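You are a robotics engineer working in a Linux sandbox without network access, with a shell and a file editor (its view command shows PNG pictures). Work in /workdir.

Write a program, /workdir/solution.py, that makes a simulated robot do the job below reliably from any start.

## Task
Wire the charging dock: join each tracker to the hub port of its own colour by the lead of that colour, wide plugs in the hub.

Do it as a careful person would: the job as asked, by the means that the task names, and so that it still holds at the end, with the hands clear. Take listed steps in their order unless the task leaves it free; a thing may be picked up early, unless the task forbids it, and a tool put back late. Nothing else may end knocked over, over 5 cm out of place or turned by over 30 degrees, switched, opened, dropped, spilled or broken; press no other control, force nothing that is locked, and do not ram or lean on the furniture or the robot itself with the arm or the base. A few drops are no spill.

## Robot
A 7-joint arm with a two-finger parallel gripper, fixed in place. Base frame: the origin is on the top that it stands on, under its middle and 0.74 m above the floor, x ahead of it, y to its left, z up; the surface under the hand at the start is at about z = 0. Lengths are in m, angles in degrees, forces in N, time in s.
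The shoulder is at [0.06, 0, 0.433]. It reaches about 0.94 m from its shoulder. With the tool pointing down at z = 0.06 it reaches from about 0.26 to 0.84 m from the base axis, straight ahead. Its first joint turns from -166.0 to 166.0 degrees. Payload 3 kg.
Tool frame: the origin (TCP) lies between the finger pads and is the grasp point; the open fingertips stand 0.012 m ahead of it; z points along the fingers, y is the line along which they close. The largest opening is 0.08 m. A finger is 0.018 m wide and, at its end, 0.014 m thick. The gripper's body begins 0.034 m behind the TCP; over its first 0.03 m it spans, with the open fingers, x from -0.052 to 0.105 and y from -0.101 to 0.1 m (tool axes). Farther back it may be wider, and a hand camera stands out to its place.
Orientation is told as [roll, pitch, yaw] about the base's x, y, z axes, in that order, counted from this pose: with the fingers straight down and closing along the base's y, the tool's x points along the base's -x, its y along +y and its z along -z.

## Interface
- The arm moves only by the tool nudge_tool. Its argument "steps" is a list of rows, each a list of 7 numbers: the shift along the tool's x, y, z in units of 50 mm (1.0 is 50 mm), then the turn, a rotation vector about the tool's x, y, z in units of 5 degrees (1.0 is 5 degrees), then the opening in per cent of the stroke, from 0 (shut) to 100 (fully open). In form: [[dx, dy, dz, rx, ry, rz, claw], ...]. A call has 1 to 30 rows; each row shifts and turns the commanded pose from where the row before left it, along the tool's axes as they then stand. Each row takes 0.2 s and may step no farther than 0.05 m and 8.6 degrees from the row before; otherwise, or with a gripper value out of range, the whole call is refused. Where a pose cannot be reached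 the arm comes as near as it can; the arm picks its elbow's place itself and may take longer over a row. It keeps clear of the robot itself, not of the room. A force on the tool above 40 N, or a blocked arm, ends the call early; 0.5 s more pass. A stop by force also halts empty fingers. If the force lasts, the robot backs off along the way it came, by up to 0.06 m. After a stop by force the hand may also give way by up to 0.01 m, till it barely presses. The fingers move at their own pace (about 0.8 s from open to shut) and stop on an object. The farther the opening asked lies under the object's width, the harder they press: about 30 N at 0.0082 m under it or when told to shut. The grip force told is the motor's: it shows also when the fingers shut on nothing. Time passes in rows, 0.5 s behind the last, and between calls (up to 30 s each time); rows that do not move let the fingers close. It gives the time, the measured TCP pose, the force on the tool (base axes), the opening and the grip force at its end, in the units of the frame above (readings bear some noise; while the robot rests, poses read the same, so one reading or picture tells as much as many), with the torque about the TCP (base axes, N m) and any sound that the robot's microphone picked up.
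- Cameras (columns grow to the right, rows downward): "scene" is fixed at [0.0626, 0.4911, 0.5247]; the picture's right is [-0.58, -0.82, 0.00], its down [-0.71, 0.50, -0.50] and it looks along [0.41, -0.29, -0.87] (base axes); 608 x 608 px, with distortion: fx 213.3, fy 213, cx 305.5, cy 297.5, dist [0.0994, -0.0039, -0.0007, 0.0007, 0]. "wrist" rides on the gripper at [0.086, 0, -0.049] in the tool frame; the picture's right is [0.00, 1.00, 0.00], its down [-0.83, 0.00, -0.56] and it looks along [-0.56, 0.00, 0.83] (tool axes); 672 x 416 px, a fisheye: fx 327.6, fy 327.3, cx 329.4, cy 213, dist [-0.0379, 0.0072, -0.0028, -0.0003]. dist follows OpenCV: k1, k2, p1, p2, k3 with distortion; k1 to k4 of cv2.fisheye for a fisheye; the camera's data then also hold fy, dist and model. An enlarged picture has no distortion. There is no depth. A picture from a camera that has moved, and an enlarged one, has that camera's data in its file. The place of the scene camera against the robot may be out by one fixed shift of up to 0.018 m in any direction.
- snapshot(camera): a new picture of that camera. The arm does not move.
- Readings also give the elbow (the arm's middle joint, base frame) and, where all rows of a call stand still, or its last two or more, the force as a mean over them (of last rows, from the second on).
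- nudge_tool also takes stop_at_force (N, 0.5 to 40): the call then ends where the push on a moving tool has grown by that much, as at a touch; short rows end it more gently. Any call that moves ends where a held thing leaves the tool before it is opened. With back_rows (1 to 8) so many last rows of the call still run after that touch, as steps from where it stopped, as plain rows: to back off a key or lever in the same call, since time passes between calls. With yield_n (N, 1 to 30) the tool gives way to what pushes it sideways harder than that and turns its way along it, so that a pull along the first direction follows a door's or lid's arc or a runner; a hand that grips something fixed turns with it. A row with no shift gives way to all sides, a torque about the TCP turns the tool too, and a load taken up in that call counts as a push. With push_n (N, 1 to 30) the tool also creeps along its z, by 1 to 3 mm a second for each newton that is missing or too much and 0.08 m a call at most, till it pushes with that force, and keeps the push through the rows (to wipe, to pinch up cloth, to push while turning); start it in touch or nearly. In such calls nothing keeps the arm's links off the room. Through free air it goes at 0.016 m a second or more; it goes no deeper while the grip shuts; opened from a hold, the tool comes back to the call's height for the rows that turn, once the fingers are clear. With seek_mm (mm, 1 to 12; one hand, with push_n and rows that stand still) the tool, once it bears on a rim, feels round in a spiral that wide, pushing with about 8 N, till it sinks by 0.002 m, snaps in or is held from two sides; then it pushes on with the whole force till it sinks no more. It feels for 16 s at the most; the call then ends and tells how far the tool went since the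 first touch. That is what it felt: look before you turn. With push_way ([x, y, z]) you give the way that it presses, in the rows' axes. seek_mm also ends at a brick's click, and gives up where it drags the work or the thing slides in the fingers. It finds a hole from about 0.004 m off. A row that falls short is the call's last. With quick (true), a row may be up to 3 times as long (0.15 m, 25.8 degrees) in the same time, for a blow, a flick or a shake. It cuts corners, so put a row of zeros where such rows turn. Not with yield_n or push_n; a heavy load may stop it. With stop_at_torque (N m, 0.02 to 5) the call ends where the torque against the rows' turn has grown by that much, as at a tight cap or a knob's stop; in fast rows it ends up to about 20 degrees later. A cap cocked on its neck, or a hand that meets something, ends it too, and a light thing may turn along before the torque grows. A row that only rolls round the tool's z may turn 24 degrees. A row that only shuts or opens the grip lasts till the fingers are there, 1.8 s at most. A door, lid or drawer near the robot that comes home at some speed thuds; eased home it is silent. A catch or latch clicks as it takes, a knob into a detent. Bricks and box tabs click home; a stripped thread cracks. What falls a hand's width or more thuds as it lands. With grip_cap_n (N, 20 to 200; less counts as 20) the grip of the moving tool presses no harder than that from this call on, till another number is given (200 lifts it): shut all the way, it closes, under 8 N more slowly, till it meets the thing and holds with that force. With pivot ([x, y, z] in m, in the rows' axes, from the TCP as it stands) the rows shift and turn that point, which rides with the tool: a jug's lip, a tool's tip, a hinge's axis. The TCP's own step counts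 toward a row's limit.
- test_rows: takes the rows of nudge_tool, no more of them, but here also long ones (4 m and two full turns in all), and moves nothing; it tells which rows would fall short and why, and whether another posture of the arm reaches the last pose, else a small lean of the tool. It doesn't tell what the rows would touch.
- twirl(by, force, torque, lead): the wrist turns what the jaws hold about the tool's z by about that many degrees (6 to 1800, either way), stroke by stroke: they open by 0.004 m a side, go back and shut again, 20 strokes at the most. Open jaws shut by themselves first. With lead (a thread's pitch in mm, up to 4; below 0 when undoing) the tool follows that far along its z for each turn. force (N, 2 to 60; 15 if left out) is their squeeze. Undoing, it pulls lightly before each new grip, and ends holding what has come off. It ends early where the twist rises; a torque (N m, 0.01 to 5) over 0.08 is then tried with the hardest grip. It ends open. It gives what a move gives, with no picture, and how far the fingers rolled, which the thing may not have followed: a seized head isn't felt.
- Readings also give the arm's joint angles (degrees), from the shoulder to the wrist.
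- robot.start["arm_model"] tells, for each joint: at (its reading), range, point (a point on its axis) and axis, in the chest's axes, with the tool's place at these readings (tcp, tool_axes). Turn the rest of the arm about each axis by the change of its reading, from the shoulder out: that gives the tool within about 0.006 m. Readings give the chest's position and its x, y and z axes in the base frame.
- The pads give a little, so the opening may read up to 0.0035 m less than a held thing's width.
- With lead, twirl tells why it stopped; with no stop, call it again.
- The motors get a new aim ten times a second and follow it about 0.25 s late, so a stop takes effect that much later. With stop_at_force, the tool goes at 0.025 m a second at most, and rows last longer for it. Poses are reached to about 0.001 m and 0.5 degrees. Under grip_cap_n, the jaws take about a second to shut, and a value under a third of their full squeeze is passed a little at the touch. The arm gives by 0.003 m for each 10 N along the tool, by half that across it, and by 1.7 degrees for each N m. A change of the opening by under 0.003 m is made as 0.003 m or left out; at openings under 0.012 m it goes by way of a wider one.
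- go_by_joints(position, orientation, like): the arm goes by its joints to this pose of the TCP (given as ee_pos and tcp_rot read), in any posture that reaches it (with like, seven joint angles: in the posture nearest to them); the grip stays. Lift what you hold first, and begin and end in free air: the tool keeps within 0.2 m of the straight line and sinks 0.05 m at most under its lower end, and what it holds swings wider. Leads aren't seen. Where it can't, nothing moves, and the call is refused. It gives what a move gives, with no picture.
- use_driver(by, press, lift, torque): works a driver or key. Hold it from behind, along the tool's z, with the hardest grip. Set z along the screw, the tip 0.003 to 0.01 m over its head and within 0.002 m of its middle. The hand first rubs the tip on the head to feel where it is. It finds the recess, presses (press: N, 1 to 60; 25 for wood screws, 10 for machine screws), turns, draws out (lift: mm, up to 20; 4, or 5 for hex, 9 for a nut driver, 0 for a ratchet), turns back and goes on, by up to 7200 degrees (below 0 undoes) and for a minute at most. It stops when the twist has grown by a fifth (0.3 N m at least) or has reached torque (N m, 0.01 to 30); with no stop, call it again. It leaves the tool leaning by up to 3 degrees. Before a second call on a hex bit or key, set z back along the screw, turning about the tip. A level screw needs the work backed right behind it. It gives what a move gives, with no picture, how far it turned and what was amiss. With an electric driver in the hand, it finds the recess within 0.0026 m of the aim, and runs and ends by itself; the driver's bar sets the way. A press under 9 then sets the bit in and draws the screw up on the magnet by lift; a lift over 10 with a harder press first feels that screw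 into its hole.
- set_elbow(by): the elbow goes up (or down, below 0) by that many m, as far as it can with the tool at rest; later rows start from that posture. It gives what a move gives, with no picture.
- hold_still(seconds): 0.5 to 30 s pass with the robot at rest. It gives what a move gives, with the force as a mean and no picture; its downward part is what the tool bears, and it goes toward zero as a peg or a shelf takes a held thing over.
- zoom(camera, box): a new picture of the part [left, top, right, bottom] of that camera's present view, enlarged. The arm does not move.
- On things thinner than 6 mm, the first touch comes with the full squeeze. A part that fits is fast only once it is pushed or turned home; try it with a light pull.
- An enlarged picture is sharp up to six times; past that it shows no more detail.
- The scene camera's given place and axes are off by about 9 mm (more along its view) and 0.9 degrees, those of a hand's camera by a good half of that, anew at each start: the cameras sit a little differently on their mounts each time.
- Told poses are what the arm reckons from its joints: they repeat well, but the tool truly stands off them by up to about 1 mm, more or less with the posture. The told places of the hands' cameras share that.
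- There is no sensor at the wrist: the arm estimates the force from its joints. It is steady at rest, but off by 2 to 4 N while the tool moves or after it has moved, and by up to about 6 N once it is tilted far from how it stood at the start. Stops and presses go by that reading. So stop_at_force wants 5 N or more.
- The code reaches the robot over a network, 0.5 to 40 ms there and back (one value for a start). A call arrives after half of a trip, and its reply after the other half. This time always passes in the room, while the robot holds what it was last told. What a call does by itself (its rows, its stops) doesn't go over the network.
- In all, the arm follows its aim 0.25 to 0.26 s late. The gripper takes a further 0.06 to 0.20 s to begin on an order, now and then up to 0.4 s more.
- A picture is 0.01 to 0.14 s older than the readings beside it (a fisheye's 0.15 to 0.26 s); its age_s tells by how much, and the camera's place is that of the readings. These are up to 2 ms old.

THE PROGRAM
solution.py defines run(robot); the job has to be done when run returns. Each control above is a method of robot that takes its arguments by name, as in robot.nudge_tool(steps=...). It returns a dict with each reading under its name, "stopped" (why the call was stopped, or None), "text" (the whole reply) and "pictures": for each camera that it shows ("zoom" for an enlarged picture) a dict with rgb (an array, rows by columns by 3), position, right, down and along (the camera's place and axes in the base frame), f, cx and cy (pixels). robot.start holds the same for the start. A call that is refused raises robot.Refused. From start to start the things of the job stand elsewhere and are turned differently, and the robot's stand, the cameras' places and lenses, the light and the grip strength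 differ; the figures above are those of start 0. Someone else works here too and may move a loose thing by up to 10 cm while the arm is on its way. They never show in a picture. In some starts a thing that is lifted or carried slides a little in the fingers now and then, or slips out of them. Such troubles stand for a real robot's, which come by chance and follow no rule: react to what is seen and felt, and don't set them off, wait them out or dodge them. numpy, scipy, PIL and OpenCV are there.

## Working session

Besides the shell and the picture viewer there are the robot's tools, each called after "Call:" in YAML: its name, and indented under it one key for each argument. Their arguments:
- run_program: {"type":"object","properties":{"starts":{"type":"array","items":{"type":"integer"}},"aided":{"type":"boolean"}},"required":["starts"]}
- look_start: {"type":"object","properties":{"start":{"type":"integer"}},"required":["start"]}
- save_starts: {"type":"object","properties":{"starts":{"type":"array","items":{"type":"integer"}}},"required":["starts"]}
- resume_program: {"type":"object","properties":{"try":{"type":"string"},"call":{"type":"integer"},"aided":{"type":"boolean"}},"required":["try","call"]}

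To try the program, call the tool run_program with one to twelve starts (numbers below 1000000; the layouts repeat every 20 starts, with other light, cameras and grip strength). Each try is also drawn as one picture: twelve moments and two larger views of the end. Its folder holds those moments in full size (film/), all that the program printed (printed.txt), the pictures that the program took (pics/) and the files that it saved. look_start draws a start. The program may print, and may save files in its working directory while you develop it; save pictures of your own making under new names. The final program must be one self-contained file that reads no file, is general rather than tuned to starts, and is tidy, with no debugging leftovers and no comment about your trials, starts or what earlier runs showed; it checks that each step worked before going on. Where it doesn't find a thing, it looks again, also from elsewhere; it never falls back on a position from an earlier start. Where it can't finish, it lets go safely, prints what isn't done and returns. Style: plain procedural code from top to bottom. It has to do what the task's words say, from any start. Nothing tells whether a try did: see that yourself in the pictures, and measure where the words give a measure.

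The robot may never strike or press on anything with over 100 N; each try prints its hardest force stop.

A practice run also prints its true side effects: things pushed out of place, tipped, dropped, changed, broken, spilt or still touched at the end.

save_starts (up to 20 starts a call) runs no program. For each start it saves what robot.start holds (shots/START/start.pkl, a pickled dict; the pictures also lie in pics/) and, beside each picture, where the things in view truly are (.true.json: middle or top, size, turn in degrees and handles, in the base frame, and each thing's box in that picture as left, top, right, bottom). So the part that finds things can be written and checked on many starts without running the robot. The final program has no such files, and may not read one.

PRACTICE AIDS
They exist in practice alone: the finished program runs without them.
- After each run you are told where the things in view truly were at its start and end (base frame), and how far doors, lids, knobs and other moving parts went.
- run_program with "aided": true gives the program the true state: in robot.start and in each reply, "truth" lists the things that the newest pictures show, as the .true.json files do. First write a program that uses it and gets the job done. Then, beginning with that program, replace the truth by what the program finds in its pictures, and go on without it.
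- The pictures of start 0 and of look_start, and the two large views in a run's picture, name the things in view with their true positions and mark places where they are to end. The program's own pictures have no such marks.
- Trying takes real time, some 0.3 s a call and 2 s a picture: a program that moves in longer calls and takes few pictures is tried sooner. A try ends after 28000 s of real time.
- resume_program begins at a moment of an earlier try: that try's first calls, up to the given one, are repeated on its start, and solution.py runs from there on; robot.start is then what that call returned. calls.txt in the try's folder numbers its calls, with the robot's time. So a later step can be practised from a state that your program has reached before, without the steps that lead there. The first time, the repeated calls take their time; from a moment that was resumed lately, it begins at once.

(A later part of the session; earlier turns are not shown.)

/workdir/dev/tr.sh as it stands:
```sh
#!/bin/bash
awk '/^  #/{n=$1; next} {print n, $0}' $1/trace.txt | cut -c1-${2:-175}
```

View /workdir/runs/037_start193/film.png

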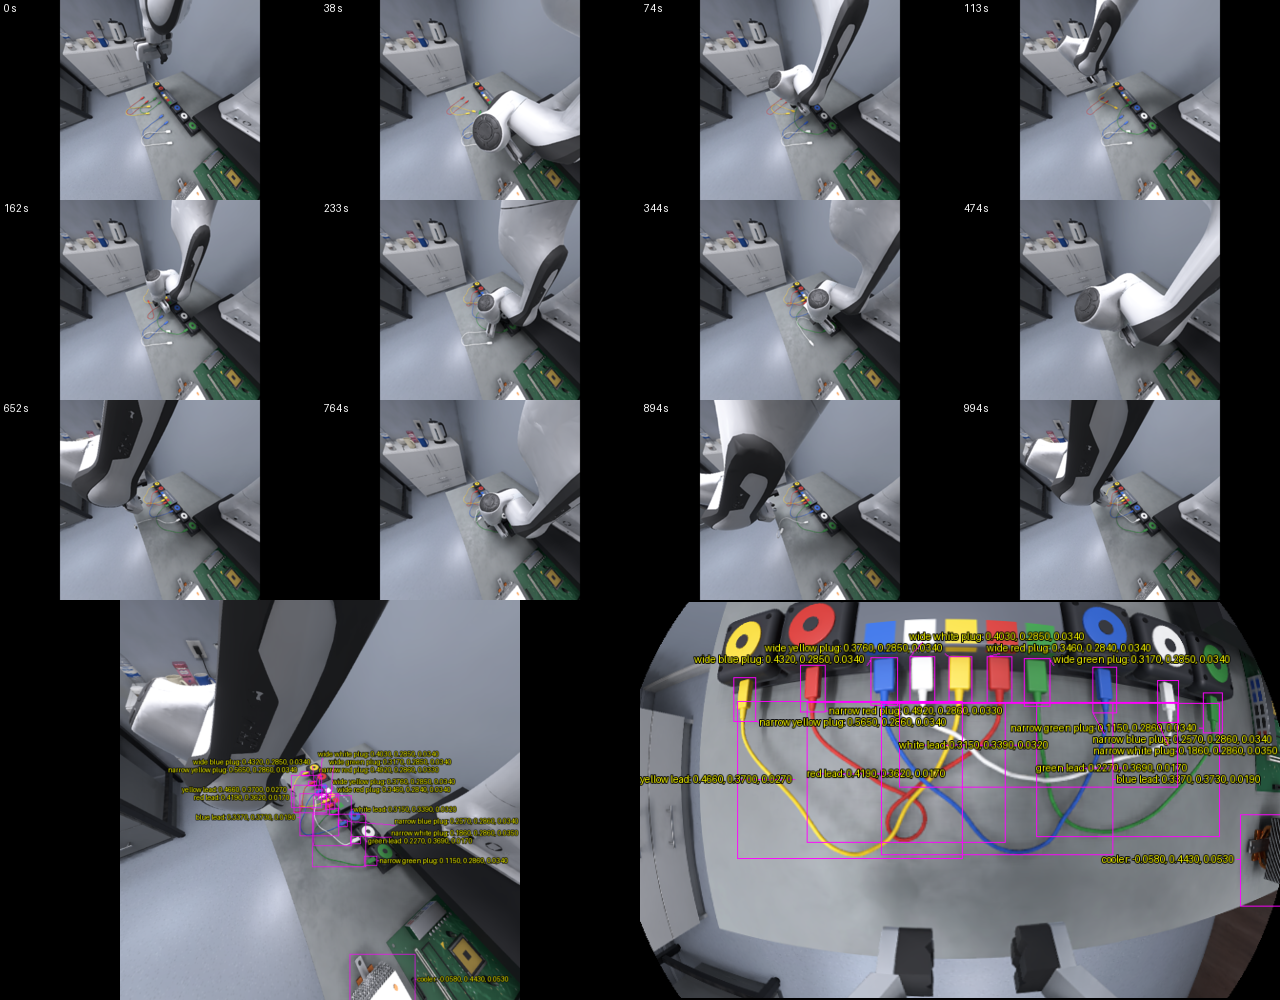

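Call:
run_program:
  starts: [240,243,244,246,247,249,250,251,252,255,253,254]

```text
start 240: the program ran to its end; ended at 586 s after 377 calls; force stops 1, the hardest at 40 N; side effects: none; picture: runs/038_start240/film.png
truly, at the start (base frame, m): red lead middle [0.527, 0.468, 0.002]; wide red plug middle [0.518, 0.364, 0.005], turned 158.0 degrees; narrow red plug middle [0.463, 0.388, 0.005], turned 158.0 degrees; yellow lead middle [0.43, 0.399, 0.002]; wide yellow plug middle [0.417, 0.294, 0.005], turned 153.0 degrees; narrow yellow plug middle [0.364, 0.322, 0.005], turned 153.0 degrees; green lead middle [0.208, 0.436, 0.002]; wide green plug middle [0.264, 0.346, 0.005], turned -163.0 degrees; narrow green plug middle [0.205, 0.336, 0.005], turned -166.0 degrees; blue lead middle [0.127, 0.479, 0.002]; wide blue plug middle [0.142, 0.379, 0.005], turned 173.0 degrees; narrow blue plug middle [0.095, 0.383, 0.005], turned 172.0 degrees; white lead middle [0.001, 0.424, 0.002]; wide white plug middle [0.04, 0.328, 0.005], turned -175.0 degrees; narrow white plug middle [-0.02, 0.324, 0.005], turned -175.0 degrees
truly, at the end (base frame, m): red lead middle [0.319, 0.364, 0.021]; wide red plug middle [0.246, 0.285, 0.034], turned 179.0 degrees; narrow red plug middle [0.392, 0.286, 0.034], turned -175.0 degrees; yellow lead middle [0.37, 0.354, 0.018]; wide yellow plug middle [0.276, 0.285, 0.033], turned 179.0 degrees; narrow yellow plug middle [0.464, 0.286, 0.034], turned -178.0 degrees; green lead middle [0.134, 0.362, 0.018]; wide green plug middle [0.217, 0.285, 0.034], turned -179.0 degrees; narrow green plug middle [0.014, 0.286, 0.034], turned 178.0 degrees; blue lead middle [0.229, 0.361, 0.023]; wide blue plug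 middle [0.332, 0.285, 0.034], turned 2.0 degrees; narrow blue plug middle [0.157, 0.287, 0.033], turned -180.0 degrees; white lead middle [0.192, 0.366, 0.022]; wide white plug middle [0.304, 0.284, 0.034], turned -180.0 degrees; narrow white plug middle [0.085, 0.286, 0.034], turned 179.0 degrees; cooler middle [-0.158, 0.443, 0.053], turned 180.0 degrees
All five leads are plugged in.
real s 1050 cpu 92.4

start 243: the program ran to its end; ended at 349 s after 229 calls; force stops 0; side effects: none; picture: runs/038_start243/film.png
truly, at the start (base frame, m): red lead middle [0.548, 0.388, 0.002]; wide red plug middle [0.526, 0.286, 0.005], turned 151.0 degrees; narrow red plug middle [0.474, 0.317, 0.005], turned 151.0 degrees; yellow lead middle [0.382, 0.342, 0.002]; wide yellow plug middle [0.418, 0.244, 0.005], turned -176.0 degrees; narrow yellow plug middle [0.358, 0.242, 0.005], turned -176.0 degrees; green lead middle [0.271, 0.365, 0.002]; wide green plug middle [0.304, 0.266, 0.005], turned -178.0 degrees; narrow green plug middle [0.244, 0.266, 0.005], turned -178.0 degrees; blue lead middle [0.191, 0.41, 0.002]; wide blue plug middle [0.189, 0.306, 0.005], turned 162.0 degrees; narrow blue plug middle [0.133, 0.325, 0.005], turned 162.0 degrees; white lead middle [0.021, 0.405, 0.002]; wide white plug middle [0.078, 0.318, 0.005], turned -164.0 degrees; narrow white plug middle [0.02, 0.302, 0.005], turned -164.0 degrees; cooler middle [-0.108, 0.393, 0.053], turned 180.0 degrees
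truly, at the end (base frame, m): red lead middle [0.37, 0.314, 0.02]; wide red plug middle [0.296, 0.235, 0.033], turned 179.0 degrees; narrow red plug middle [0.442, 0.236, 0.034], turned -177.0 degrees; yellow lead middle [0.42, 0.303, 0.018]; wide yellow plug middle [0.326, 0.235, 0.034], turned 178.0 degrees; narrow yellow plug middle [0.514, 0.236, 0.034], turned -177.0 degrees; green lead middle [0.184, 0.315, 0.024]; wide green plug middle [0.267, 0.235, 0.034], turned 179.0 degrees; narrow green plug middle [0.065, 0.236, 0.034], turned 175.0 degrees; blue lead middle [0.278, 0.307, 0.03]; wide blue plug middle [0.383, 0.235, 0.034], turned -178.0 degrees; narrow blue plug middle [0.207, 0.236, 0.034], turned -1.0 degrees; white lead middle [0.247, 0.316, 0.018]; wide white plug middle [0.354, 0.234, 0.034], turned -180.0 degrees; narrow white plug middle [0.135, 0.237, 0.033], turned -180.0 degrees; cooler middle [-0.108, 0.393, 0.053], turned 180.0 degrees
All five leads are plugged in.
real s 612 cpu 57.0

start 244: the program ran to its end; ended at 1027 s after 680 calls; force stops 0; side effects: none; picture: runs/038_start244/film.png
truly, at the start (base frame, m): red lead middle [0.58, 0.437, 0.002]; wide red plug middle [0.579, 0.333, 0.005], turned 163.0 degrees; narrow red plug middle [0.522, 0.352, 0.005], turned 163.0 degrees; yellow lead middle [0.419, 0.416, 0.004]; wide yellow plug middle [0.467, 0.322, 0.005], turned -168.0 degrees; narrow yellow plug middle [0.408, 0.315, 0.005], turned -172.0 degrees; green lead middle [0.355, 0.471, 0.004]; wide green plug middle [0.347, 0.373, 0.005], turned 155.0 degrees; narrow green plug middle [0.292, 0.385, 0.005], turned 160.0 degrees; blue lead middle [0.236, 0.417, 0.002]; wide blue plug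 middle [0.274, 0.32, 0.005], turned -176.0 degrees; narrow blue plug middle [0.214, 0.317, 0.005], turned -176.0 degrees; white lead middle [0.137, 0.4, 0.002]; wide white plug middle [0.132, 0.296, 0.005], turned 161.0 degrees; narrow white plug middle [0.076, 0.317, 0.005], turned 161.0 degrees; cooler middle [-0.058, 0.443, 0.053], turned 180.0 degrees
truly, at the end (base frame, m): red lead middle [0.419, 0.365, 0.023]; wide red plug middle [0.346, 0.284, 0.034], turned 180.0 degrees; narrow red plug middle [0.493, 0.286, 0.034], turned -180.0 degrees; yellow lead middle [0.447, 0.339, 0.023]; wide yellow plug middle [0.374, 0.285, 0.034], turned -176.0 degrees; narrow yellow plug middle [0.565, 0.286, 0.034], turned -180.0 degrees; green lead middle [0.217, 0.368, 0.016]; wide green plug middle [0.317, 0.285, 0.034], turned 179.0 degrees; narrow green plug middle [0.113, 0.286, 0.034], turned 180.0 degrees; blue lead middle [0.34, 0.375, 0.016]; wide blue plug middle [0.432, 0.285, 0.033], turned -176.0 degrees; narrow blue plug middle [0.258, 0.287, 0.033], turned 178.0 degrees; white lead middle [0.308, 0.478, 0.036]; wide white plug middle [0.334, 0.498, 0.013], turned -175.0 degrees; narrow white plug middle [0.331, 0.364, 0.006], turned -14.0 degrees; cooler middle [-0.058, 0.443, 0.053], turned 180.0 degrees
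Not done: these plugs are not in their ports: wide white, narrow white
real s 1533 cpu 146.9

start 246: the program ran to its end; ended at 428 s after 263 calls; force stops 1, the hardest at 40 N; side effects: none; picture: runs/038_start246/film.png
truly, at the start (base frame, m): red lead middle [0.484, 0.345, 0.002]; wide red plug middle [0.566, 0.281, 0.005], turned -145.0 degrees; narrow red plug middle [0.516, 0.247, 0.005], turned -145.0 degrees; yellow lead middle [0.344, 0.354, 0.003]; wide yellow plug middle [0.419, 0.288, 0.005], turned -151.0 degrees; narrow yellow plug middle [0.37, 0.249, 0.005], turned -155.0 degrees; green lead middle [0.311, 0.353, 0.003]; wide green plug middle [0.313, 0.246, 0.005], turned 170.0 degrees; narrow green plug middle [0.264, 0.267, 0.005], turned 167.0 degrees; blue lead middle [0.2, 0.379, 0.002]; wide blue plug middle [0.214, 0.276, 0.005], turned 170.0 degrees; narrow blue plug middle [0.155, 0.287, 0.005], turned 170.0 degrees; white lead middle [-0.019, 0.372, 0.002]; wide white plug middle [0.058, 0.302, 0.005], turned -149.0 degrees; narrow white plug middle [0.006, 0.272, 0.005], turned -149.0 degrees
truly, at the end (base frame, m): red lead middle [0.37, 0.313, 0.02]; wide red plug middle [0.296, 0.234, 0.034], turned 180.0 degrees; narrow red plug middle [0.442, 0.236, 0.034], turned -177.0 degrees; yellow lead middle [0.382, 0.274, 0.018]; wide yellow plug middle [0.325, 0.235, 0.034], turned -180.0 degrees; narrow yellow plug middle [0.514, 0.236, 0.034], turned -176.0 degrees; green lead middle [0.194, 0.302, 0.018]; wide green plug middle [0.268, 0.235, 0.033], turned 176.0 degrees; narrow green plug middle [0.064, 0.236, 0.034], turned 176.0 degrees; blue lead middle [0.278, 0.314, 0.022]; wide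 blue plug middle [0.383, 0.235, 0.034], turned -179.0 degrees; narrow blue plug middle [0.207, 0.236, 0.034], turned 180.0 degrees; white lead middle [0.246, 0.315, 0.018]; wide white plug middle [0.354, 0.235, 0.034], turned -179.0 degrees; narrow white plug middle [0.135, 0.236, 0.034], turned 180.0 degrees; cooler middle [-0.108, 0.393, 0.053], turned 180.0 degrees
All five leads are plugged in.
real s 762 cpu 68.6

start 247: the program ran to its end; ended at 369 s after 233 calls; force stops 0; side effects: none; picture: runs/038_start247/film.png
truly, at the start (base frame, m): red lead middle [0.495, 0.405, 0.002]; wide red plug middle [0.571, 0.344, 0.005], turned -152.0 degrees; narrow red plug middle [0.526, 0.301, 0.005], turned -147.0 degrees; yellow lead middle [0.453, 0.427, 0.004]; wide yellow plug middle [0.484, 0.326, 0.005], turned -178.0 degrees; narrow yellow plug middle [0.424, 0.329, 0.005], turned 179.0 degrees; green lead middle [0.354, 0.448, 0.002]; wide green plug middle [0.382, 0.348, 0.005], turned 179.0 degrees; narrow green plug middle [0.322, 0.35, 0.005], turned 179.0 degrees; blue lead middle [0.214, 0.466, 0.002]; wide blue plug middle [0.273, 0.38, 0.005], turned -163.0 degrees; narrow blue plug middle [0.215, 0.363, 0.005], turned -163.0 degrees; white lead middle [0.17, 0.402, 0.002]; wide white plug middle [0.203, 0.297, 0.005], turned 165.0 degrees; narrow white plug middle [0.145, 0.314, 0.005], turned 165.0 degrees
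truly, at the end (base frame, m): red lead middle [0.422, 0.362, 0.018]; wide red plug middle [0.346, 0.285, 0.034], turned 180.0 degrees; narrow red plug middle [0.492, 0.286, 0.034], turned -177.0 degrees; yellow lead middle [0.47, 0.355, 0.019]; wide yellow plug middle [0.375, 0.285, 0.034], turned 179.0 degrees; narrow yellow plug middle [0.564, 0.286, 0.034], turned -178.0 degrees; green lead middle [0.216, 0.37, 0.018]; wide green plug middle [0.317, 0.285, 0.034], turned -179.0 degrees; narrow green plug middle [0.114, 0.286, 0.034], turned 177.0 degrees; blue lead middle [0.346, 0.373, 0.016]; wide blue plug middle [0.433, 0.285, 0.034], turned -179.0 degrees; narrow blue plug middle [0.257, 0.286, 0.034], turned 180.0 degrees; white lead middle [0.289, 0.366, 0.021]; wide white plug middle [0.404, 0.285, 0.034], turned -179.0 degrees; narrow white plug middle [0.185, 0.286, 0.033], turned 180.0 degrees; cooler middle [-0.058, 0.443, 0.053], turned 180.0 degrees
All five leads are plugged in.
real s 649 cpu 62.0

start 249: the program ran to its end; ended at 396 s after 257 calls; force stops 0; side effects: none; picture: runs/038_start249/film.png
truly, at the start (base frame, m): red lead middle [0.472, 0.412, 0.002]; wide red plug middle [0.493, 0.309, 0.005], turned 175.0 degrees; narrow red plug middle [0.433, 0.316, 0.005], turned 175.0 degrees; yellow lead middle [0.378, 0.413, 0.002]; wide yellow plug middle [0.389, 0.309, 0.005], turned 169.0 degrees; narrow yellow plug middle [0.33, 0.322, 0.005], turned 169.0 degrees; green lead middle [0.236, 0.419, 0.003]; wide green plug middle [0.28, 0.328, 0.005], turned -174.0 degrees; narrow green plug middle [0.226, 0.314, 0.005], turned -172.0 degrees; blue lead middle [0.224, 0.353, 0.002]; wide blue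 plug middle [0.212, 0.248, 0.005], turned 154.0 degrees; narrow blue plug middle [0.158, 0.277, 0.005], turned 160.0 degrees; white lead middle [-0.046, 0.357, 0.002]; wide white plug middle [0.034, 0.29, 0.005], turned -147.0 degrees; narrow white plug middle [-0.017, 0.258, 0.005], turned -147.0 degrees; cooler middle [-0.158, 0.393, 0.053], turned 180.0 degrees
truly, at the end (base frame, m): red lead middle [0.321, 0.314, 0.019]; wide red plug middle [0.247, 0.235, 0.033], turned 178.0 degrees; narrow red plug middle [0.393, 0.236, 0.034], turned -178.0 degrees; yellow lead middle [0.37, 0.304, 0.018]; wide yellow plug middle [0.276, 0.235, 0.034], turned 178.0 degrees; narrow yellow plug middle [0.464, 0.237, 0.033], turned -177.0 degrees; green lead middle [0.123, 0.319, 0.018]; wide green plug middle [0.217, 0.235, 0.034], turned -179.0 degrees; narrow green plug middle [0.014, 0.236, 0.034], turned 177.0 degrees; blue lead middle [0.246, 0.323, 0.015]; wide blue plug middle [0.333, 0.234, 0.034], turned -180.0 degrees; narrow blue plug middle [0.157, 0.236, 0.034], turned 179.0 degrees; white lead middle [0.194, 0.316, 0.02]; wide white plug middle [0.304, 0.235, 0.033], turned -179.0 degrees; narrow white plug middle [0.085, 0.236, 0.034], turned 180.0 degrees; cooler middle [-0.158, 0.393, 0.053], turned 180.0 degrees
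All five leads are plugged in.
real s 679 cpu 62.2

start 250: the program ran to its end; ended at 418 s after 271 calls; force stops 0; side effects: none; picture: runs/038_start250/film.png
truly, at the start (base frame, m): red lead middle [0.599, 0.448, 0.002]; wide red plug middle [0.572, 0.347, 0.005], turned 148.0 degrees; narrow red plug middle [0.522, 0.38, 0.005], turned 148.0 degrees; yellow lead middle [0.457, 0.48, 0.002]; wide yellow plug middle [0.467, 0.376, 0.005], turned 169.0 degrees; narrow yellow plug middle [0.408, 0.389, 0.005], turned 169.0 degrees; green lead middle [0.366, 0.363, 0.003]; wide green plug middle [0.442, 0.295, 0.005], turned 169.0 degrees; narrow green plug middle [0.383, 0.308, 0.005], turned 169.0 degrees; blue lead middle [0.329, 0.463, 0.002]; wide blue plug middle [0.344, 0.36, 0.005], turned 171.0 degrees; narrow blue plug middle [0.285, 0.37, 0.005], turned 171.0 degrees; white lead middle [0.08, 0.46, 0.002]; wide white plug middle [0.131, 0.369, 0.005], turned -167.0 degrees; narrow white plug middle [0.072, 0.357, 0.005], turned -167.0 degrees; cooler middle [-0.058, 0.443, 0.053], turned 180.0 degrees
truly, at the end (base frame, m): red lead middle [0.422, 0.364, 0.019]; wide red plug middle [0.346, 0.285, 0.033], turned 179.0 degrees; narrow red plug middle [0.493, 0.286, 0.033], turned -179.0 degrees; yellow lead middle [0.468, 0.354, 0.019]; wide yellow plug middle [0.375, 0.285, 0.034], turned 180.0 degrees; narrow yellow plug middle [0.564, 0.286, 0.033], turned -177.0 degrees; green lead middle [0.192, 0.358, 0.017]; wide green plug middle [0.317, 0.285, 0.034], turned -179.0 degrees; narrow green plug middle [0.113, 0.286, 0.034], turned 180.0 degrees; blue lead middle [0.345, 0.374, 0.016]; wide blue plug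 middle [0.432, 0.285, 0.033], turned -178.0 degrees; narrow blue plug middle [0.258, 0.286, 0.034], turned 179.0 degrees; white lead middle [0.295, 0.367, 0.022]; wide white plug middle [0.404, 0.285, 0.033], turned -179.0 degrees; narrow white plug middle [0.185, 0.286, 0.034], turned 180.0 degrees; cooler middle [-0.058, 0.443, 0.053], turned 180.0 degrees
All five leads are plugged in.
real s 695 cpu 76.7

start 251: the program ran to its end; ended at 440 s after 264 calls; force stops 1, the hardest at 41 N; side effects: none; picture: runs/038_start251/film.png
truly, at the start (base frame, m): red lead middle [0.58, 0.464, 0.002]; wide red plug middle [0.617, 0.367, 0.005], turned -176.0 degrees; narrow red plug middle [0.557, 0.364, 0.005], turned -176.0 degrees; yellow lead middle [0.347, 0.518, 0.002]; wide yellow plug middle [0.403, 0.431, 0.005], turned -164.0 degrees; narrow yellow plug middle [0.345, 0.415, 0.005], turned -164.0 degrees; green lead middle [0.432, 0.417, 0.004]; wide green plug middle [0.469, 0.32, 0.005], turned -178.0 degrees; narrow green plug middle [0.409, 0.319, 0.005], turned -178.0 degrees; blue lead middle [0.186, 0.418, 0.002]; wide blue plug middle [0.258, 0.342, 0.005], turned -154.0 degrees; narrow blue plug middle [0.203, 0.317, 0.005], turned -154.0 degrees; white lead middle [0.074, 0.415, 0.002]; wide white plug middle [0.125, 0.324, 0.005], turned -167.0 degrees; narrow white plug middle [0.066, 0.312, 0.005], turned -167.0 degrees; cooler middle [-0.058, 0.443, 0.053], turned 180.0 degrees
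truly, at the end (base frame, m): red lead middle [0.424, 0.364, 0.019]; wide red plug middle [0.348, 0.285, 0.033], turned 175.0 degrees; narrow red plug middle [0.493, 0.286, 0.034], turned -179.0 degrees; yellow lead middle [0.468, 0.356, 0.022]; wide yellow plug middle [0.375, 0.285, 0.034], turned 179.0 degrees; narrow yellow plug middle [0.565, 0.286, 0.034], turned -178.0 degrees; green lead middle [0.216, 0.37, 0.018]; wide green plug middle [0.317, 0.285, 0.034], turned -179.0 degrees; narrow green plug middle [0.114, 0.286, 0.034], turned 178.0 degrees; blue lead middle [0.342, 0.374, 0.017]; wide blue plug middle [0.433, 0.285, 0.034], turned -180.0 degrees; narrow blue plug middle [0.258, 0.286, 0.034], turned 179.0 degrees; white lead middle [0.297, 0.367, 0.019]; wide white plug middle [0.404, 0.285, 0.034], turned -179.0 degrees; narrow white plug middle [0.186, 0.286, 0.033], turned 178.0 degrees; cooler middle [-0.058, 0.443, 0.053], turned 180.0 degrees
All five leads are plugged in.
real s 835 cpu 75.1

start 252: the program ran to its end; ended at 381 s after 245 calls; force stops 1, the hardest at 40 N; side effects: none; picture: runs/038_start252/film.png
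truly, at the start (base frame, m): red lead middle [0.546, 0.437, 0.003]; wide red plug middle [0.608, 0.361, 0.005], turned -162.0 degrees; narrow red plug middle [0.555, 0.328, 0.005], turned -163.0 degrees; yellow lead middle [0.498, 0.455, 0.003]; wide yellow plug middle [0.496, 0.351, 0.005], turned 166.0 degrees; narrow yellow plug middle [0.441, 0.369, 0.005], turned 162.0 degrees; green lead middle [0.393, 0.397, 0.002]; wide green plug middle [0.415, 0.296, 0.005], turned 176.0 degrees; narrow green plug middle [0.356, 0.301, 0.005], turned 176.0 degrees; blue lead middle [0.225, 0.413, 0.002]; wide blue plug middle [0.253, 0.313, 0.005], turned 178.0 degrees; narrow blue plug middle [0.193, 0.316, 0.005], turned 178.0 degrees; white lead middle [0.104, 0.513, 0.002]; wide white plug middle [0.162, 0.426, 0.005], turned -163.0 degrees; narrow white plug middle [0.104, 0.41, 0.005], turned -163.0 degrees; cooler middle [-0.058, 0.443, 0.053], turned 180.0 degrees
truly, at the end (base frame, m): red lead middle [0.433, 0.367, 0.026]; wide red plug middle [0.346, 0.285, 0.033], turned 179.0 degrees; narrow red plug middle [0.493, 0.286, 0.034], turned -179.0 degrees; yellow lead middle [0.468, 0.353, 0.019]; wide yellow plug middle [0.376, 0.285, 0.034], turned 177.0 degrees; narrow yellow plug middle [0.563, 0.288, 0.033], turned -173.0 degrees; green lead middle [0.221, 0.369, 0.017]; wide green plug middle [0.317, 0.284, 0.034], turned -180.0 degrees; narrow green plug middle [0.114, 0.286, 0.034], turned 176.0 degrees; blue lead middle [0.342, 0.373, 0.018]; wide blue plug middle [0.433, 0.284, 0.034], turned -180.0 degrees; narrow blue plug middle [0.257, 0.286, 0.034], turned 179.0 degrees; white lead middle [0.295, 0.367, 0.021]; wide white plug middle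 [0.404, 0.285, 0.033], turned -180.0 degrees; narrow white plug middle [0.185, 0.286, 0.033], turned 180.0 degrees; cooler middle [-0.058, 0.443, 0.053], turned 180.0 degrees
All five leads are plugged in.
real s 669 cpu 62.2

start 255: the program ran to its end; ended at 385 s after 259 calls; force stops 0; side effects: none; picture: runs/038_start255/film.png
truly, at the start (base frame, m): red lead middle [0.517, 0.436, 0.002]; wide red plug middle [0.568, 0.345, 0.005], turned -167.0 degrees; narrow red plug middle [0.509, 0.333, 0.005], turned -167.0 degrees; yellow lead middle [0.411, 0.396, 0.002]; wide yellow plug middle [0.465, 0.307, 0.005], turned -164.0 degrees; narrow yellow plug middle [0.407, 0.292, 0.005], turned -166.0 degrees; green lead middle [0.331, 0.413, 0.002]; wide green plug middle [0.344, 0.309, 0.005], turned 167.0 degrees; narrow green plug middle [0.285, 0.322, 0.005], turned 169.0 degrees; blue lead middle [0.193, 0.42, 0.002]; wide blue plug middle [0.233, 0.324, 0.005], turned -175.0 degrees; narrow blue plug middle [0.173, 0.319, 0.005], turned -175.0 degrees; white lead middle [0.116, 0.479, 0.002]; wide white plug middle [0.1, 0.376, 0.005], turned 154.0 degrees; narrow white plug middle [0.046, 0.403, 0.005], turned 154.0 degrees; cooler middle [-0.108, 0.443, 0.053], turned 180.0 degrees
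truly, at the end (base frame, m): red lead middle [0.371, 0.363, 0.02]; wide red plug middle [0.296, 0.285, 0.034], turned 180.0 degrees; narrow red plug middle [0.443, 0.286, 0.034], turned -180.0 degrees; yellow lead middle [0.42, 0.351, 0.018]; wide yellow plug middle [0.325, 0.285, 0.033], turned 179.0 degrees; narrow yellow plug middle [0.514, 0.286, 0.033], turned -178.0 degrees; green lead middle [0.169, 0.37, 0.016]; wide green plug middle [0.267, 0.285, 0.034], turned -179.0 degrees; narrow green plug middle [0.064, 0.286, 0.034], turned 178.0 degrees; blue lead middle [0.291, 0.374, 0.016]; wide blue plug middle [0.383, 0.286, 0.033], turned -180.0 degrees; narrow blue plug middle [0.207, 0.286, 0.033], turned 179.0 degrees; white lead middle [0.245, 0.367, 0.021]; wide white plug middle [0.354, 0.284, 0.034], turned -180.0 degrees; narrow white plug middle [0.135, 0.286, 0.033], turned 180.0 degrees; cooler middle [-0.108, 0.443, 0.053], turned 180.0 degrees
All five leads are plugged in.
real s 642 cpu 70.0

start 253: the program ran to its end; ended at 361 s after 228 calls; force stops 0; side effects: none; picture: runs/038_start253/film.png
truly, at the start (base frame, m): red lead middle [0.45, 0.506, 0.002]; wide red plug middle [0.509, 0.421, 0.005], turned -164.0 degrees; narrow red plug middle [0.452, 0.403, 0.005], turned -164.0 degrees; yellow lead middle [0.416, 0.515, 0.003]; wide yellow plug middle [0.4, 0.409, 0.005], turned 156.0 degrees; narrow yellow plug middle [0.348, 0.441, 0.005], turned 156.0 degrees; green lead middle [0.399, 0.416, 0.004]; wide green plug middle [0.446, 0.328, 0.005], turned -164.0 degrees; narrow green plug middle [0.388, 0.313, 0.005], turned -164.0 degrees; blue lead middle [0.232, 0.458, 0.002]; wide blue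 plug middle [0.275, 0.363, 0.005], turned -171.0 degrees; narrow blue plug middle [0.217, 0.357, 0.005], turned -175.0 degrees; white lead middle [0.181, 0.479, 0.004]; wide white plug middle [0.164, 0.376, 0.005], turned 154.0 degrees; narrow white plug middle [0.111, 0.404, 0.005], turned 154.0 degrees; cooler middle [-0.058, 0.443, 0.053], turned 180.0 degrees
truly, at the end (base frame, m): red lead middle [0.419, 0.364, 0.019]; wide red plug middle [0.346, 0.285, 0.034], turned 179.0 degrees; narrow red plug middle [0.492, 0.287, 0.033], turned -177.0 degrees; yellow lead middle [0.464, 0.37, 0.021]; wide yellow plug middle [0.375, 0.284, 0.034], turned 0.0 degrees; narrow yellow plug middle [0.565, 0.286, 0.034], turned -180.0 degrees; green lead middle [0.225, 0.369, 0.016]; wide green plug middle [0.317, 0.284, 0.034], turned -180.0 degrees; narrow green plug middle [0.114, 0.287, 0.033], turned 176.0 degrees; blue lead middle [0.337, 0.374, 0.019]; wide blue plug middle [0.432, 0.285, 0.034], turned -177.0 degrees; narrow blue plug middle [0.258, 0.286, 0.034], turned 178.0 degrees; white lead middle [0.296, 0.367, 0.022]; wide white plug middle [0.404, 0.285, 0.034], turned -179.0 degrees; narrow white plug middle [0.185, 0.286, 0.034], turned 180.0 degrees; cooler middle [-0.058, 0.443, 0.053], turned 180.0 degrees
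All five leads are plugged in.
real s 650 cpu 60.2

start 254: the program ran to its end; ended at 363 s after 238 calls; force stops 0; side effects: none; picture: runs/038_start254/film.png
truly, at the start (base frame, m): red lead middle [0.543, 0.496, 0.003]; wide red plug middle [0.57, 0.395, 0.005], turned 178.0 degrees; narrow red plug middle [0.51, 0.399, 0.005], turned 178.0 degrees; yellow lead middle [0.508, 0.409, 0.002]; wide yellow plug middle [0.529, 0.307, 0.005], turned 175.0 degrees; narrow yellow plug middle [0.469, 0.313, 0.005], turned 175.0 degrees; green lead middle [0.336, 0.452, 0.002]; wide green plug middle [0.366, 0.352, 0.005], turned 180.0 degrees; narrow green plug middle [0.306, 0.354, 0.005], turned 180.0 degrees; blue lead middle [0.26, 0.431, 0.002]; wide blue plug middle [0.27, 0.327, 0.005], turned 169.0 degrees; narrow blue plug middle [0.212, 0.34, 0.005], turned 169.0 degrees; white lead middle [0.046, 0.461, 0.002]; wide white plug middle [0.128, 0.398, 0.005], turned -144.0 degrees; narrow white plug middle [0.079, 0.364, 0.005], turned -144.0 degrees
truly, at the end (base frame, m): red lead middle [0.421, 0.364, 0.019]; wide red plug middle [0.346, 0.285, 0.033], turned 179.0 degrees; narrow red plug middle [0.492, 0.286, 0.033], turned -178.0 degrees; yellow lead middle [0.468, 0.352, 0.018]; wide yellow plug middle [0.375, 0.285, 0.034], turned 180.0 degrees; narrow yellow plug middle [0.564, 0.286, 0.034], turned -178.0 degrees; green lead middle [0.217, 0.37, 0.018]; wide green plug middle [0.317, 0.285, 0.034], turned -179.0 degrees; narrow green plug middle [0.113, 0.286, 0.034], turned 179.0 degrees; blue lead middle [0.341, 0.374, 0.017]; wide blue plug middle [0.433, 0.285, 0.033], turned -179.0 degrees; narrow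 blue plug middle [0.257, 0.286, 0.033], turned 179.0 degrees; white lead middle [0.295, 0.366, 0.02]; wide white plug middle [0.404, 0.285, 0.034], turned -179.0 degrees; narrow white plug middle [0.185, 0.286, 0.034], turned 180.0 degrees; cooler middle [-0.059, 0.443, 0.053], turned -180.0 degrees
All five leads are plugged in.
real s 625 cpu 60.0
```

```bash
cd /workdir; dev/tr.sh runs/038_start244 | cut -c1-170 | sed -n '5,400p'
```

```text
#14 {('green', 'wide'): -0.058, ('red', 'wide'): -0.029, ('yellow', 'wide'): 0.0, ('white', 'wide'): 0.029, ('blue', 'wide'): 0.058, ('yellow', 'narrow'): 0.19, ('white',
#20 survey [('rw', 0.91, 204, 62, -17), ('rn', 0.9, 147, 80, -17), ('yw', 0.79, 93, 51, 12), ('yn', 0.7, 33, 43, 9), ('gw', 0.7, -28, 102, -24), ('gn', 0.7, -83, 113, -20
#22 ===== yellow narrow 0.85 [33.1 43.9] 9 False -0.24
#23 grip body at 0 tilt 14 turn 0 roll 0 open 18 run-in 0 out [0. 0.] price 0.00 refused 0
#28 in hand narrow 0.58 [ -0.5   0.2   0.  -11.6   0.   -0.1] 0.61 [ -0.5  -0.5   0.8 -12.3  23.6  -0.4]
#30 press False True 0.0115 [0.2, 14.9, -0.2]
#35 seat yellow narrow 0.58 [ 0.   1.5  0.  32. ]
#37 ===== yellow wide 0.95 [113.8  43.1] -28 False 0.49
#38 grip body at 0 tilt 14 turn 10 roll 0 open 26 run-in 0 out [0. 0.] price 0.12 refused 0
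#43 in hand wide 0.68 [-0.3 -1.6  0.   4.   0.  -0.2] 0.69 [ -0.2  -1.6  -0.1   1.8 -13.9  -0.4]
#45 press True True 0.0149 [-0.6, 13.0, -1.0]
#50 seat yellow wide 0.68 [-0.2  0.6  0.   2.7]
#52 ===== green narrow 0.98 [-61.1 120.1] -65 False -0.41
#53 grip body at 0 tilt 25 turn 0 roll 0 open 18 run-in 0 out [0. 0.] price 0.05 refused 0
#59 in hand narrow 0.59 [ -0.6  -0.4   0.  -17.7   0.   -0.1] 0.61 [ -0.7  -0.9   1.  -12.2  13.4  -0.3]
#61 press True True 0.0115 [-1.7, 11.4, -2.5]
#66 seat green narrow 0.77 [ 0.5 -1.   0.  -6.6]
#70 ===== green wide 0.67 [63.7 98.2] 97 False 0.15
#72 ===== green wide 0.53 [62.9 97.4] 97 True -0.05
#74 ===== green wide 0.68 [63.2 97.6] 97 False 0.17
#75 grip body at -3 tilt 14 turn 0 roll -8 open 22 run-in 34 out [-33.  -4.] price 13.81 refused 0
#84 in hand wide 0.5 [ -1.9  23.4   0.  111.1   0.    0. ] 0.55 [-0.8 19.7  3.7 66.2 54.9  1. ]
#85 put down [-65. 120.] 52
#91 ===== green wide 0.96 [-79.4 138.1] 14 False 0.45
#92 grip collar at -23 tilt 7 turn 0 roll 0 open 12 run-in -2 out [0. 0.] price 1.09 refused 0
#98 in hand wide 0.65 [ -2.    0.2   0.  -59.4   0.  -41. ] 0.82 [  -1.7    0.3    2.5  -70.1 -180.9    3.4]
#100 press True True 0.005 [-2.4, 22.9, -1.7]
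#105 seat green wide 0.94 [-0.2 -1.2  0.   3.5]
#107 ===== blue wide 0.98 [-101.5   49.2] 4 False 0.35
#108 grip body at 0 tilt 25 turn -10 roll 0 open 26 run-in 0 out [0. 0.] price 0.35 refused 0
#114 in hand wide 0.68 [ -0.4  -2.7   0.  -17.1   0.    0. ] 0.71 [ -0.4  -3.    0.8 -16.5 -15.   -0.1]
#116 press True True 0.0152 [1.9, 12.2, -0.7]
#121 seat blue wide 0.91 [-0.8 -0.2  0.  11.7]
#123 ===== blue narrow 0.91 [-159.1   20.2] -38 False -0.39
#124 grip body at -5 tilt 14 turn 0 roll 11 open 18 run-in 0 out [0. 1.] price 0.63 refused 0
#130 in hand narrow 0.66 [ -0.9   0.3   0.  -17.2   0.    0. ] 0.69 [ -0.9  -0.4   1.  -16.2  17.4  -0.2]
#132 press True True 0.0112 [-4.4, 13.2, -1.6]
#137 seat blue narrow 0.7 [ 0.  -0.4  0.  12.9]
#139 ===== red narrow 0.95 [146.7  80. ] -17 False -0.47
#140 grip body at 0 tilt 14 turn 0 roll 0 open 18 run-in 0 out [ 3. 10.] price 0.00 refused 0
#146 in hand narrow 0.6 [-1.   0.2  0.  -5.3  0.  -0. ] 0.61 [-1.  -0.7  1.1 -1.8 32.5  0.3]
#148 press False True 0.0115 [-2.0, 16.6, -1.0]
#153 seat red narrow 0.85 [-0.   0.9  0.   7.3]
#155 ===== red wide 0.95 [200.6  59.7] 7 False 0.46
#156 grip collar at -23 tilt 7 turn 0 roll 0 open 12 run-in -2 out [0. 0.] price 0.50 refused 0
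#163 in hand wide 0.81 [-0.3  0.   0.  23.3  0.  10.4] 0.82 [ -0.3  -0.1   0.4  25.1 -10.7  12.5]
#165 press True True 0.0047 [1.2, 25.5, -3.0]
#170 seat red wide 0.77 [-0.1 -1.5  0.  -3.3]
#172 ===== white wide 0.96 [-242.9   24.7] -19 False 0.29
#173 grip cord at -116 tilt 7 turn 18 roll 0 open 12 run-in 0 out [63. 30.] price 5.11 refused 0
#175 arch 0.94 [0. 1. 1.]
#185 ===== white wide 0.84 [-226.3   85.5] -47 False -0.3
#186 grip cord at -32 tilt 7 turn 4 roll 0 open 12 run-in 0 out [43. 42.] price 3.85 refused 0
#188 arch 0.81 [-0. -0.  7.]
#192 take failed 0.2 0.0028
#196 ===== white wide 0.99 [-221.1   90.8] -49 False 0.48
#197 grip cord at -88 tilt 20 turn 9 roll 0 open 12 run-in 0 out [70.  1.] price 5.89 refused 0
#199 arch 0.93 [ 1.  1. -1.]
#209 ===== white wide 0.99 [-182.1  142. ] -84 False 0.37
#210 grip cord at -60 tilt 7 turn 18 roll 0 open 12 run-in 0 out [59. 13.] price 4.52 refused 0
#212 arch 0.96 [-1. -0.  5.]
#217 put down [-140.  100.] 0
#226 ===== white wide 0.93 [-186.5  144. ] -76 False 0.39
#227 grip cord at -32 tilt 7 turn 73 roll 0 open 12 run-in 0 out [50. 33.] price 3.89 refused 0
#229 arch 0.94 [-0. -0.  5.]
#234 put down [-95. 170.] 17
#241 ===== white wide 0.79 [-111.5  186.2] 124 False 0.31
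#242 grip collar at -24 tilt 7 turn 8 roll 0 open 25 run-in 24 out [0. 0.] price 1.44 refused 0
#246 take failed 1.0 0.0149
#250 ===== white wide 0.81 [-128.1  178.2] 122 False 0.38
#251 grip any at 0 tilt 7 turn 15 roll 0 open 28 run-in 0 out [0. 0.] price 3.56 refused 0
#255 put down [ 10. 170.] 52
#261 ===== white wide 0.73 [  5.8 163.6] 96 False 0.22
#262 grip collar at -23 tilt 7 turn 0 roll 0 open 22 run-in 36 out [0. 0.] price 2.24 refused 0
#266 take failed 0.3 0.0152
#270 ===== white wide 0.81 [ -0.7 163.7] 100 False 0.43
#271 grip any at 20 tilt 30 turn 0 roll 0 open 22 run-in 0 out [0. 0.] price 3.89 refused 0
#275 put down [-35. 100.] 34
#281 ===== white wide 0.79 [-37.3  96.3] 62 False 0.44
#282 grip collar at -23 tilt 7 turn 0 roll 0 open 12 run-in -2 out [0. 0.] price 1.46 refused 0
#286 take failed 5.1 0.0
#292 ===== white narrow 0.87 [-184.3  139.9] -46 False -0.32
#293 grip collar at -23 tilt 7 turn 0 roll 0 open 12 run-in -2 out [36. 35.] price 1.64 refused 0
#300 in hand wide 0.41 [  0.8   1.9   0.  -20.9   0.   -4.9] 0.54 [   -0.6     5.     -7.    -34.6  -370.7 -1101.2]
#300 in hand narrow 0.58 [ -0.9  -1.1   0.  -22.7   0.  134. ] 0.68 [ -1.   -1.6   3.3 -16.7 -72.5  24.3]
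#302 press False False 0.0 [0.7, 0.2, 0.8]
#302 short -11.2
#311 survey [('ww', 0.69, -25, 105, 18), ('wn', 0.61, -179, 18, -3)]
#313 seat white narrow 0.67 [   4.7    4.     0.  -174.2]
#315 seat white narrow 0.66 [   4.     4.4    0.  -177. ]
#315 ===== white narrow proud
#319 take failed -0.4 0.0
#323 seat white narrow 0.65 [   3.7    4.5    0.  -179.3]
#325 seat white narrow 0.67 [   4.1    4.5    0.  -175. ]
#325 ===== white narrow proud
#329 take failed 0.1 0.0
#333 seat white narrow 0.67 [   3.9    4.1    0.  -175.9]
#335 seat white narrow 0.67 [   4.     4.2    0.  -173.4]
#335 ===== white narrow proud
#342 put down [-140.   80.] -17
#348 ===== white narrow 0.92 [-142.5   71.6] -7 False -0.37
#349 grip body at 0 tilt 14 turn 0 roll 0 open 18 run-in 0 out [0. 0.] price 0.05 refused 0
#354 in hand narrow 0.54 [ -0.5   1.    0.  -12.3   0.   -0.1] 0.57 [ -0.5   0.4   0.5 -13.5  46.3   0.2]
#356 press False True 0.0115 [-3.1, 18.8, -4.0]
#357 short 1.9
#360 press True False 0.0043 [-1.1, -1.5, 1.8]
#364 seat white narrow 0.99 [ -0.   -1.5   0.  -11. ]
#366 ===== white wide 0.95 [-33. 110.] 20 False 0.38
#367 grip collar at -23 tilt 7 turn 0 roll 0 open 22 run-in 12 out [0. 0.] price 3.20 refused 0
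#371 take failed 0.1 0.0
#375 ===== white wide 0.78 [-31.2 110. ] 15 False 0.26
#377 seat white narrow 0.98 [ -0.5  -1.3   0.  -10.5]
#377 ===== white narrow unplug
#383 put down [-185.   60.] -17
#389 seat green narrow 0.75 [   3.9   -0.2    0.  -234.8]
#391 seat blue narrow 0.74 [  1.    0.2   0.  -28.2]
#391 seat blue wide 0.9 [-1.5  0.2  0.  42.6]
#391 seat green wide 0.92 [  0.   -0.5   0.  -21.7]
#391 seat red wide 0.76 [-0.3 -0.5  0.  -8.5]
#391 seat yellow wide 0.7 [ -0.3   1.4   0.  -14.6]
#393 seat red narrow 0.76 [-1.2  0.6  0.  67.1]
#393 seat yellow narrow 0.66 [ -2.8   0.4   0.  162.2]
#395 seat green narrow 0.78 [   4.1   -0.3    0.  -253.8]
#397 seat yellow narrow 0.56 [ -2.6   0.5   0.  173.5]
#399 seat green narrow 0.75 [   5.2   -1.1    0.  -250.1]
#399 ===== green narrow proud
#405 press False True 0.0047 [-0.7, 34.9, 0.1]
#410 seat green narrow 0.78 [-0.5 -2.1  0.  -5.9]
#412 seat yellow narrow 0.55 [ -2.1   0.2   0.  173.4]
#412 ===== yellow narrow proud
#418 press False True 0.0047 [3.8, 33.2, -1.6]
#423 seat yellow narrow 0.59 [-0.1  1.   0.   6.7]
#425 ===== white wide 0.71 [-33.7 109.8] 18 False 0.21
#426 grip any at -24 tilt 30 turn 0 roll 0 open 12 run-in 0 out [0. 0.] price 3.89 refused 0
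#429 take failed 0.8 0.0
#433 ===== white wide 0.83 [-33.  110.1] 16 False 0.41
#434 grip any at 10 tilt 7 turn 0 roll 0 open 22 run-in 0 out [0. 0.] price 4.49 refused 0
#438 put down [-125.  170.] 0
#444 ===== white wide 0.89 [-124.4  171.1] 0 False 0.45
#445 grip collar at -23 tilt 7 turn 0 roll 0 open 12 run-in -2 out [0. 0.] price 1.07 refused 0
#449 take failed 0.7 0.0
#453 ===== white wide 0.74 [-124.3  171. ] 0 False 0.26
#454 grip collar at -23 tilt 7 turn 0 roll 0 open 12 run-in -2 out [0. 0.] price 2.59 refused 0
#458 take failed 0.6 0.0
#462 ===== white wide 0.89 [-124.4  170.9] 0 False 0.38
#463 grip any at 0 tilt 7 turn 14 roll 0 open 28 run-in 0 out [0. 0.] price 3.39 refused 0
#467 put down [-80. 170.] 17
#473 ===== white wide 0.73 [-78.9 169.7] 16 False 0.24
#474 grip collar at -24 tilt 7 turn 8 roll 0 open 15 run-in -2 out [-4. 15.] price 2.28 refused 0
#478 take failed 0.0 0.0
#482 ===== white wide 0.59 [-78.6 167.8] 17 False 0.3
#483 grip any at -24 tilt 7 turn 0 roll 0 open 12 run-in 0 out [-5. 16.] price 3.89 refused 0
#486 take failed -0.1 0.0
#490 ===== white narrow 0.78 [-182.1   65.4] 4 False -0.39
#491 grip body at 0 tilt 7 turn 0 roll 0 open 18 run-in 0 out [0. 0.] price 0.23 refused 0
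#496 in hand narrow 0.67 [ -0.7   0.2   0.  -19.1   0.   -0.1] 0.71 [ -0.7  -0.8   1.1 -18.6  14.9  -0.3]
#498 press False True 0.0115 [-2.1, 19.2, -7.8]
#499 short 2.7
#502 press True True 0.0047 [0.1, 29.2, -0.7]
#507 seat white narrow 0.97 [ 0.2 -1.3  0.  -3.8]
#509 ===== white wide 0.8 [-79.2 167. ] 24 False 0.27
#510 grip collar at -23 tilt 7 turn 0 roll 0 open 12 run-in -2 out [-6. 14.] price 2.89 refused 0
#514 take failed 0.5 0.0
#518 ===== white wide 0.69 [-99.3 178.3] 144 False -0.03
#519 grip cord at -52 tilt 7 turn -91 roll 0 open 12 run-in 0 out [-59.  -8.] price 4.30 refused 0
#521 arch 0.49 [ 7.  2. 27.]
#526 put down [-35. 120.] 52
#535 ===== white wide 0.8 [-57.3  92.7] 115 False 0.28
#536 grip any at 20 tilt 7 turn 0 roll -8 open 22 run-in 0 out [0. 0.] price 4.63 refused 0
#540 put down [ 10. 170.] 52
#546 ===== white wide 0.98 [  0.2 163. ] 101 False 0.45
#547 grip collar at -24 tilt 7 turn 8 roll 0 open 25 run-in 23 out [-53. -10.] price 3.28 refused 0
#551 take failed 3.0 0.0152
#555 ===== white wide 0.98 [-18.7 161.4] 99 False 0.36
#557 seat white narrow 0.98 [ 0.3 -1.4  0.  -9.3]
#557 ===== white narrow unplug
#563 put down [-185.  170.] -52
#569 seat green narrow 0.79 [-1.4 -1.3  0.  -4.9]
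#571 seat blue narrow 0.71 [  2.4  -0.1   0.  -40.7]
#571 seat blue wide 0.91 [-0.7  0.   0.  85.2]
#571 seat green wide 0.94 [  1.4  -0.8   0.  -16.7]
#571 seat red wide 0.74 [ 1.1 -1.   0.  -8.3]
#571 seat yellow wide 0.74 [-0.6  0.4  0.  44.8]
#573 seat red narrow 0.69 [-1.8  0.5  0.  98.9]
#573 seat yellow narrow 0.64 [-0.2  1.1  0.  -1.1]
#575 ===== white wide 0.95 [-23.4 178.9] 27 False 0.33
#576 grip collar at -24 tilt 7 turn -8 roll 0 open 25 run-in 12 out [0. 0.] price 3.50 refused 0
#580 take failed 0.1 0.0152
#586 ===== white wide 0.98 [-26.8 206.7] 10 False 0.46
#587 grip any at 0 tilt 7 turn 0 roll 0 open 22 run-in 0 out [0. 0.] price 3.30 refused 0
#591 put down [ 10. 170.] 34
#597 ===== white wide 0.91 [ 10.5 169.9] 32 False 0.29
#598 grip collar at -23 tilt 7 turn 0 roll 0 open 22 run-in 12 out [0. 0.] price 1.05 refused 0
#602 take failed 0.0 0.0152
#606 ===== white wide 0.93 [  4.7 181.3] 32 False 0.42
#607 grip collar at -24 tilt 7 turn -8 roll 0 open 25 run-in 35 out [0. 0.] price 3.83 refused 0
#611 take failed 0.3 0.0152
#621 survey [('wn', 0.9, -180, 169, -40)]
#623 seat green narrow 0.78 [ 0.  -1.8  0.  -7.1]
#625 seat blue narrow 0.74 [  1.5  -0.2   0.  -39.5]
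#625 seat blue wide 0.92 [-1.6 -0.3  0.  80.9]
#625 seat green wide 0.94 [  0.3  -1.2   0.  -20.7]
#625 seat red wide 0.75 [ 0.1 -1.1  0.  -6.6]
#625 seat yellow wide 0.73 [-1.5  0.5  0.  52.5]
#627 seat red narrow 0.67 [ -3.    0.4   0.  151.1]
#627 seat yellow narrow 0.6 [-1.3 -0.1  0.   4. ]
#629 seat red narrow 0.67 [ -2.3   0.6   0.  167. ]
#645 survey [('wn', 0.7, -181, 170, -40)]
#647 seat red narrow 0.69 [ -2.6  -0.3   0.  162.6]
#647 ===== red narrow proud
#653 press False False 0.005 [-0.4, 0.0, -0.6]
#657 seat red narrow 0.71 [-0.5 -0.2  0.   7.5]
#659 seat red narrow 0.64 [ 0.5 -0.8  0.   3. ]
#659 seat yellow narrow 0.61 [-0.3  1.3  0.  10.1]
#661 seat blue narrow 0.72 [  1.5   0.2   0.  -44.7]
#661 seat blue wide 0.9 [-1.8  0.1  0.  66.8]
#661 seat green wide 0.94 [  0.4  -0.9   0.  -19.8]
#661 seat red wide 0.75 [ 0.2 -0.8  0.  -8.3]
#661 seat yellow wide 0.74 [-1.4  0.4  0.  51.7]
#663 seat green narrow 0.79 [-0.1 -1.9  0.  -2.3]
#665 seat white wide 0.07 [   3.5   -6.9    0.  -213.4]
#667 ===== white wide 0.0 [-121.6  251.1] 149 False 0.0
#668 grip cord at -96 tilt 7 turn -157 roll 0 open 18 run-in 0 out [120. -78.] price 4.79 refused 0
#670 arch 0.89 [0. 1. 1.]
#680 Not done: these plugs are not in their ports: wide white, narrow white
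```

```bash
cd /workdir; dev/tr.sh runs/038_start252 | cut -c1-170 | grep -A8 'yellow narrow'| head -70; grep -n 'pop' runs/038_start252/trace.txt | cut -c1-250
```

```text
#93 ===== yellow narrow 0.85 [65.9 97. ] -18 False -0.24
#94 grip body at 0 tilt 14 turn 0 roll 0 open 18 run-in 0 out [0. 0.] price 0.00 refused 0
#100 in hand narrow 0.62 [-0.1  1.1  0.  -2.3  0.   0.1] 0.63 [-0.1  0.3  1.  -0.9 12.3  0.6]
#102 press True True 0.0115 [5.3, 13.3, -3.7]
#107 seat yellow narrow 0.58 [-0.2  2.   0.  17.9]
#109 ===== yellow wide 0.91 [136.9  62.9] -37 False 0.33
#110 grip body at 0 tilt 14 turn 0 roll 4 open 22 run-in 0 out [0. 0.] price 0.12 refused 0
#116 in hand wide 0.47 [ -0.2   2.9   0.  -19.1   0.    0.1] 0.65 [ -0.2   1.3   1.3 -23.5  69.   -0.1]
#118 seek  6.9 [0.0018, -0.0029, 0.0032]
#120 press False True 0.0152 [2.3, 24.2, 2.4]
#121 short 5.4
#124 press True True 0.0043 [0.7, 27.4, -0.6]
#129 seat yellow wide 0.58 [-0.4  0.   0.  -6.9]
--
#243 seat yellow narrow 0.69 [-2.2  2.5  0.  91.5]
#245 All five leads are plugged in.
```

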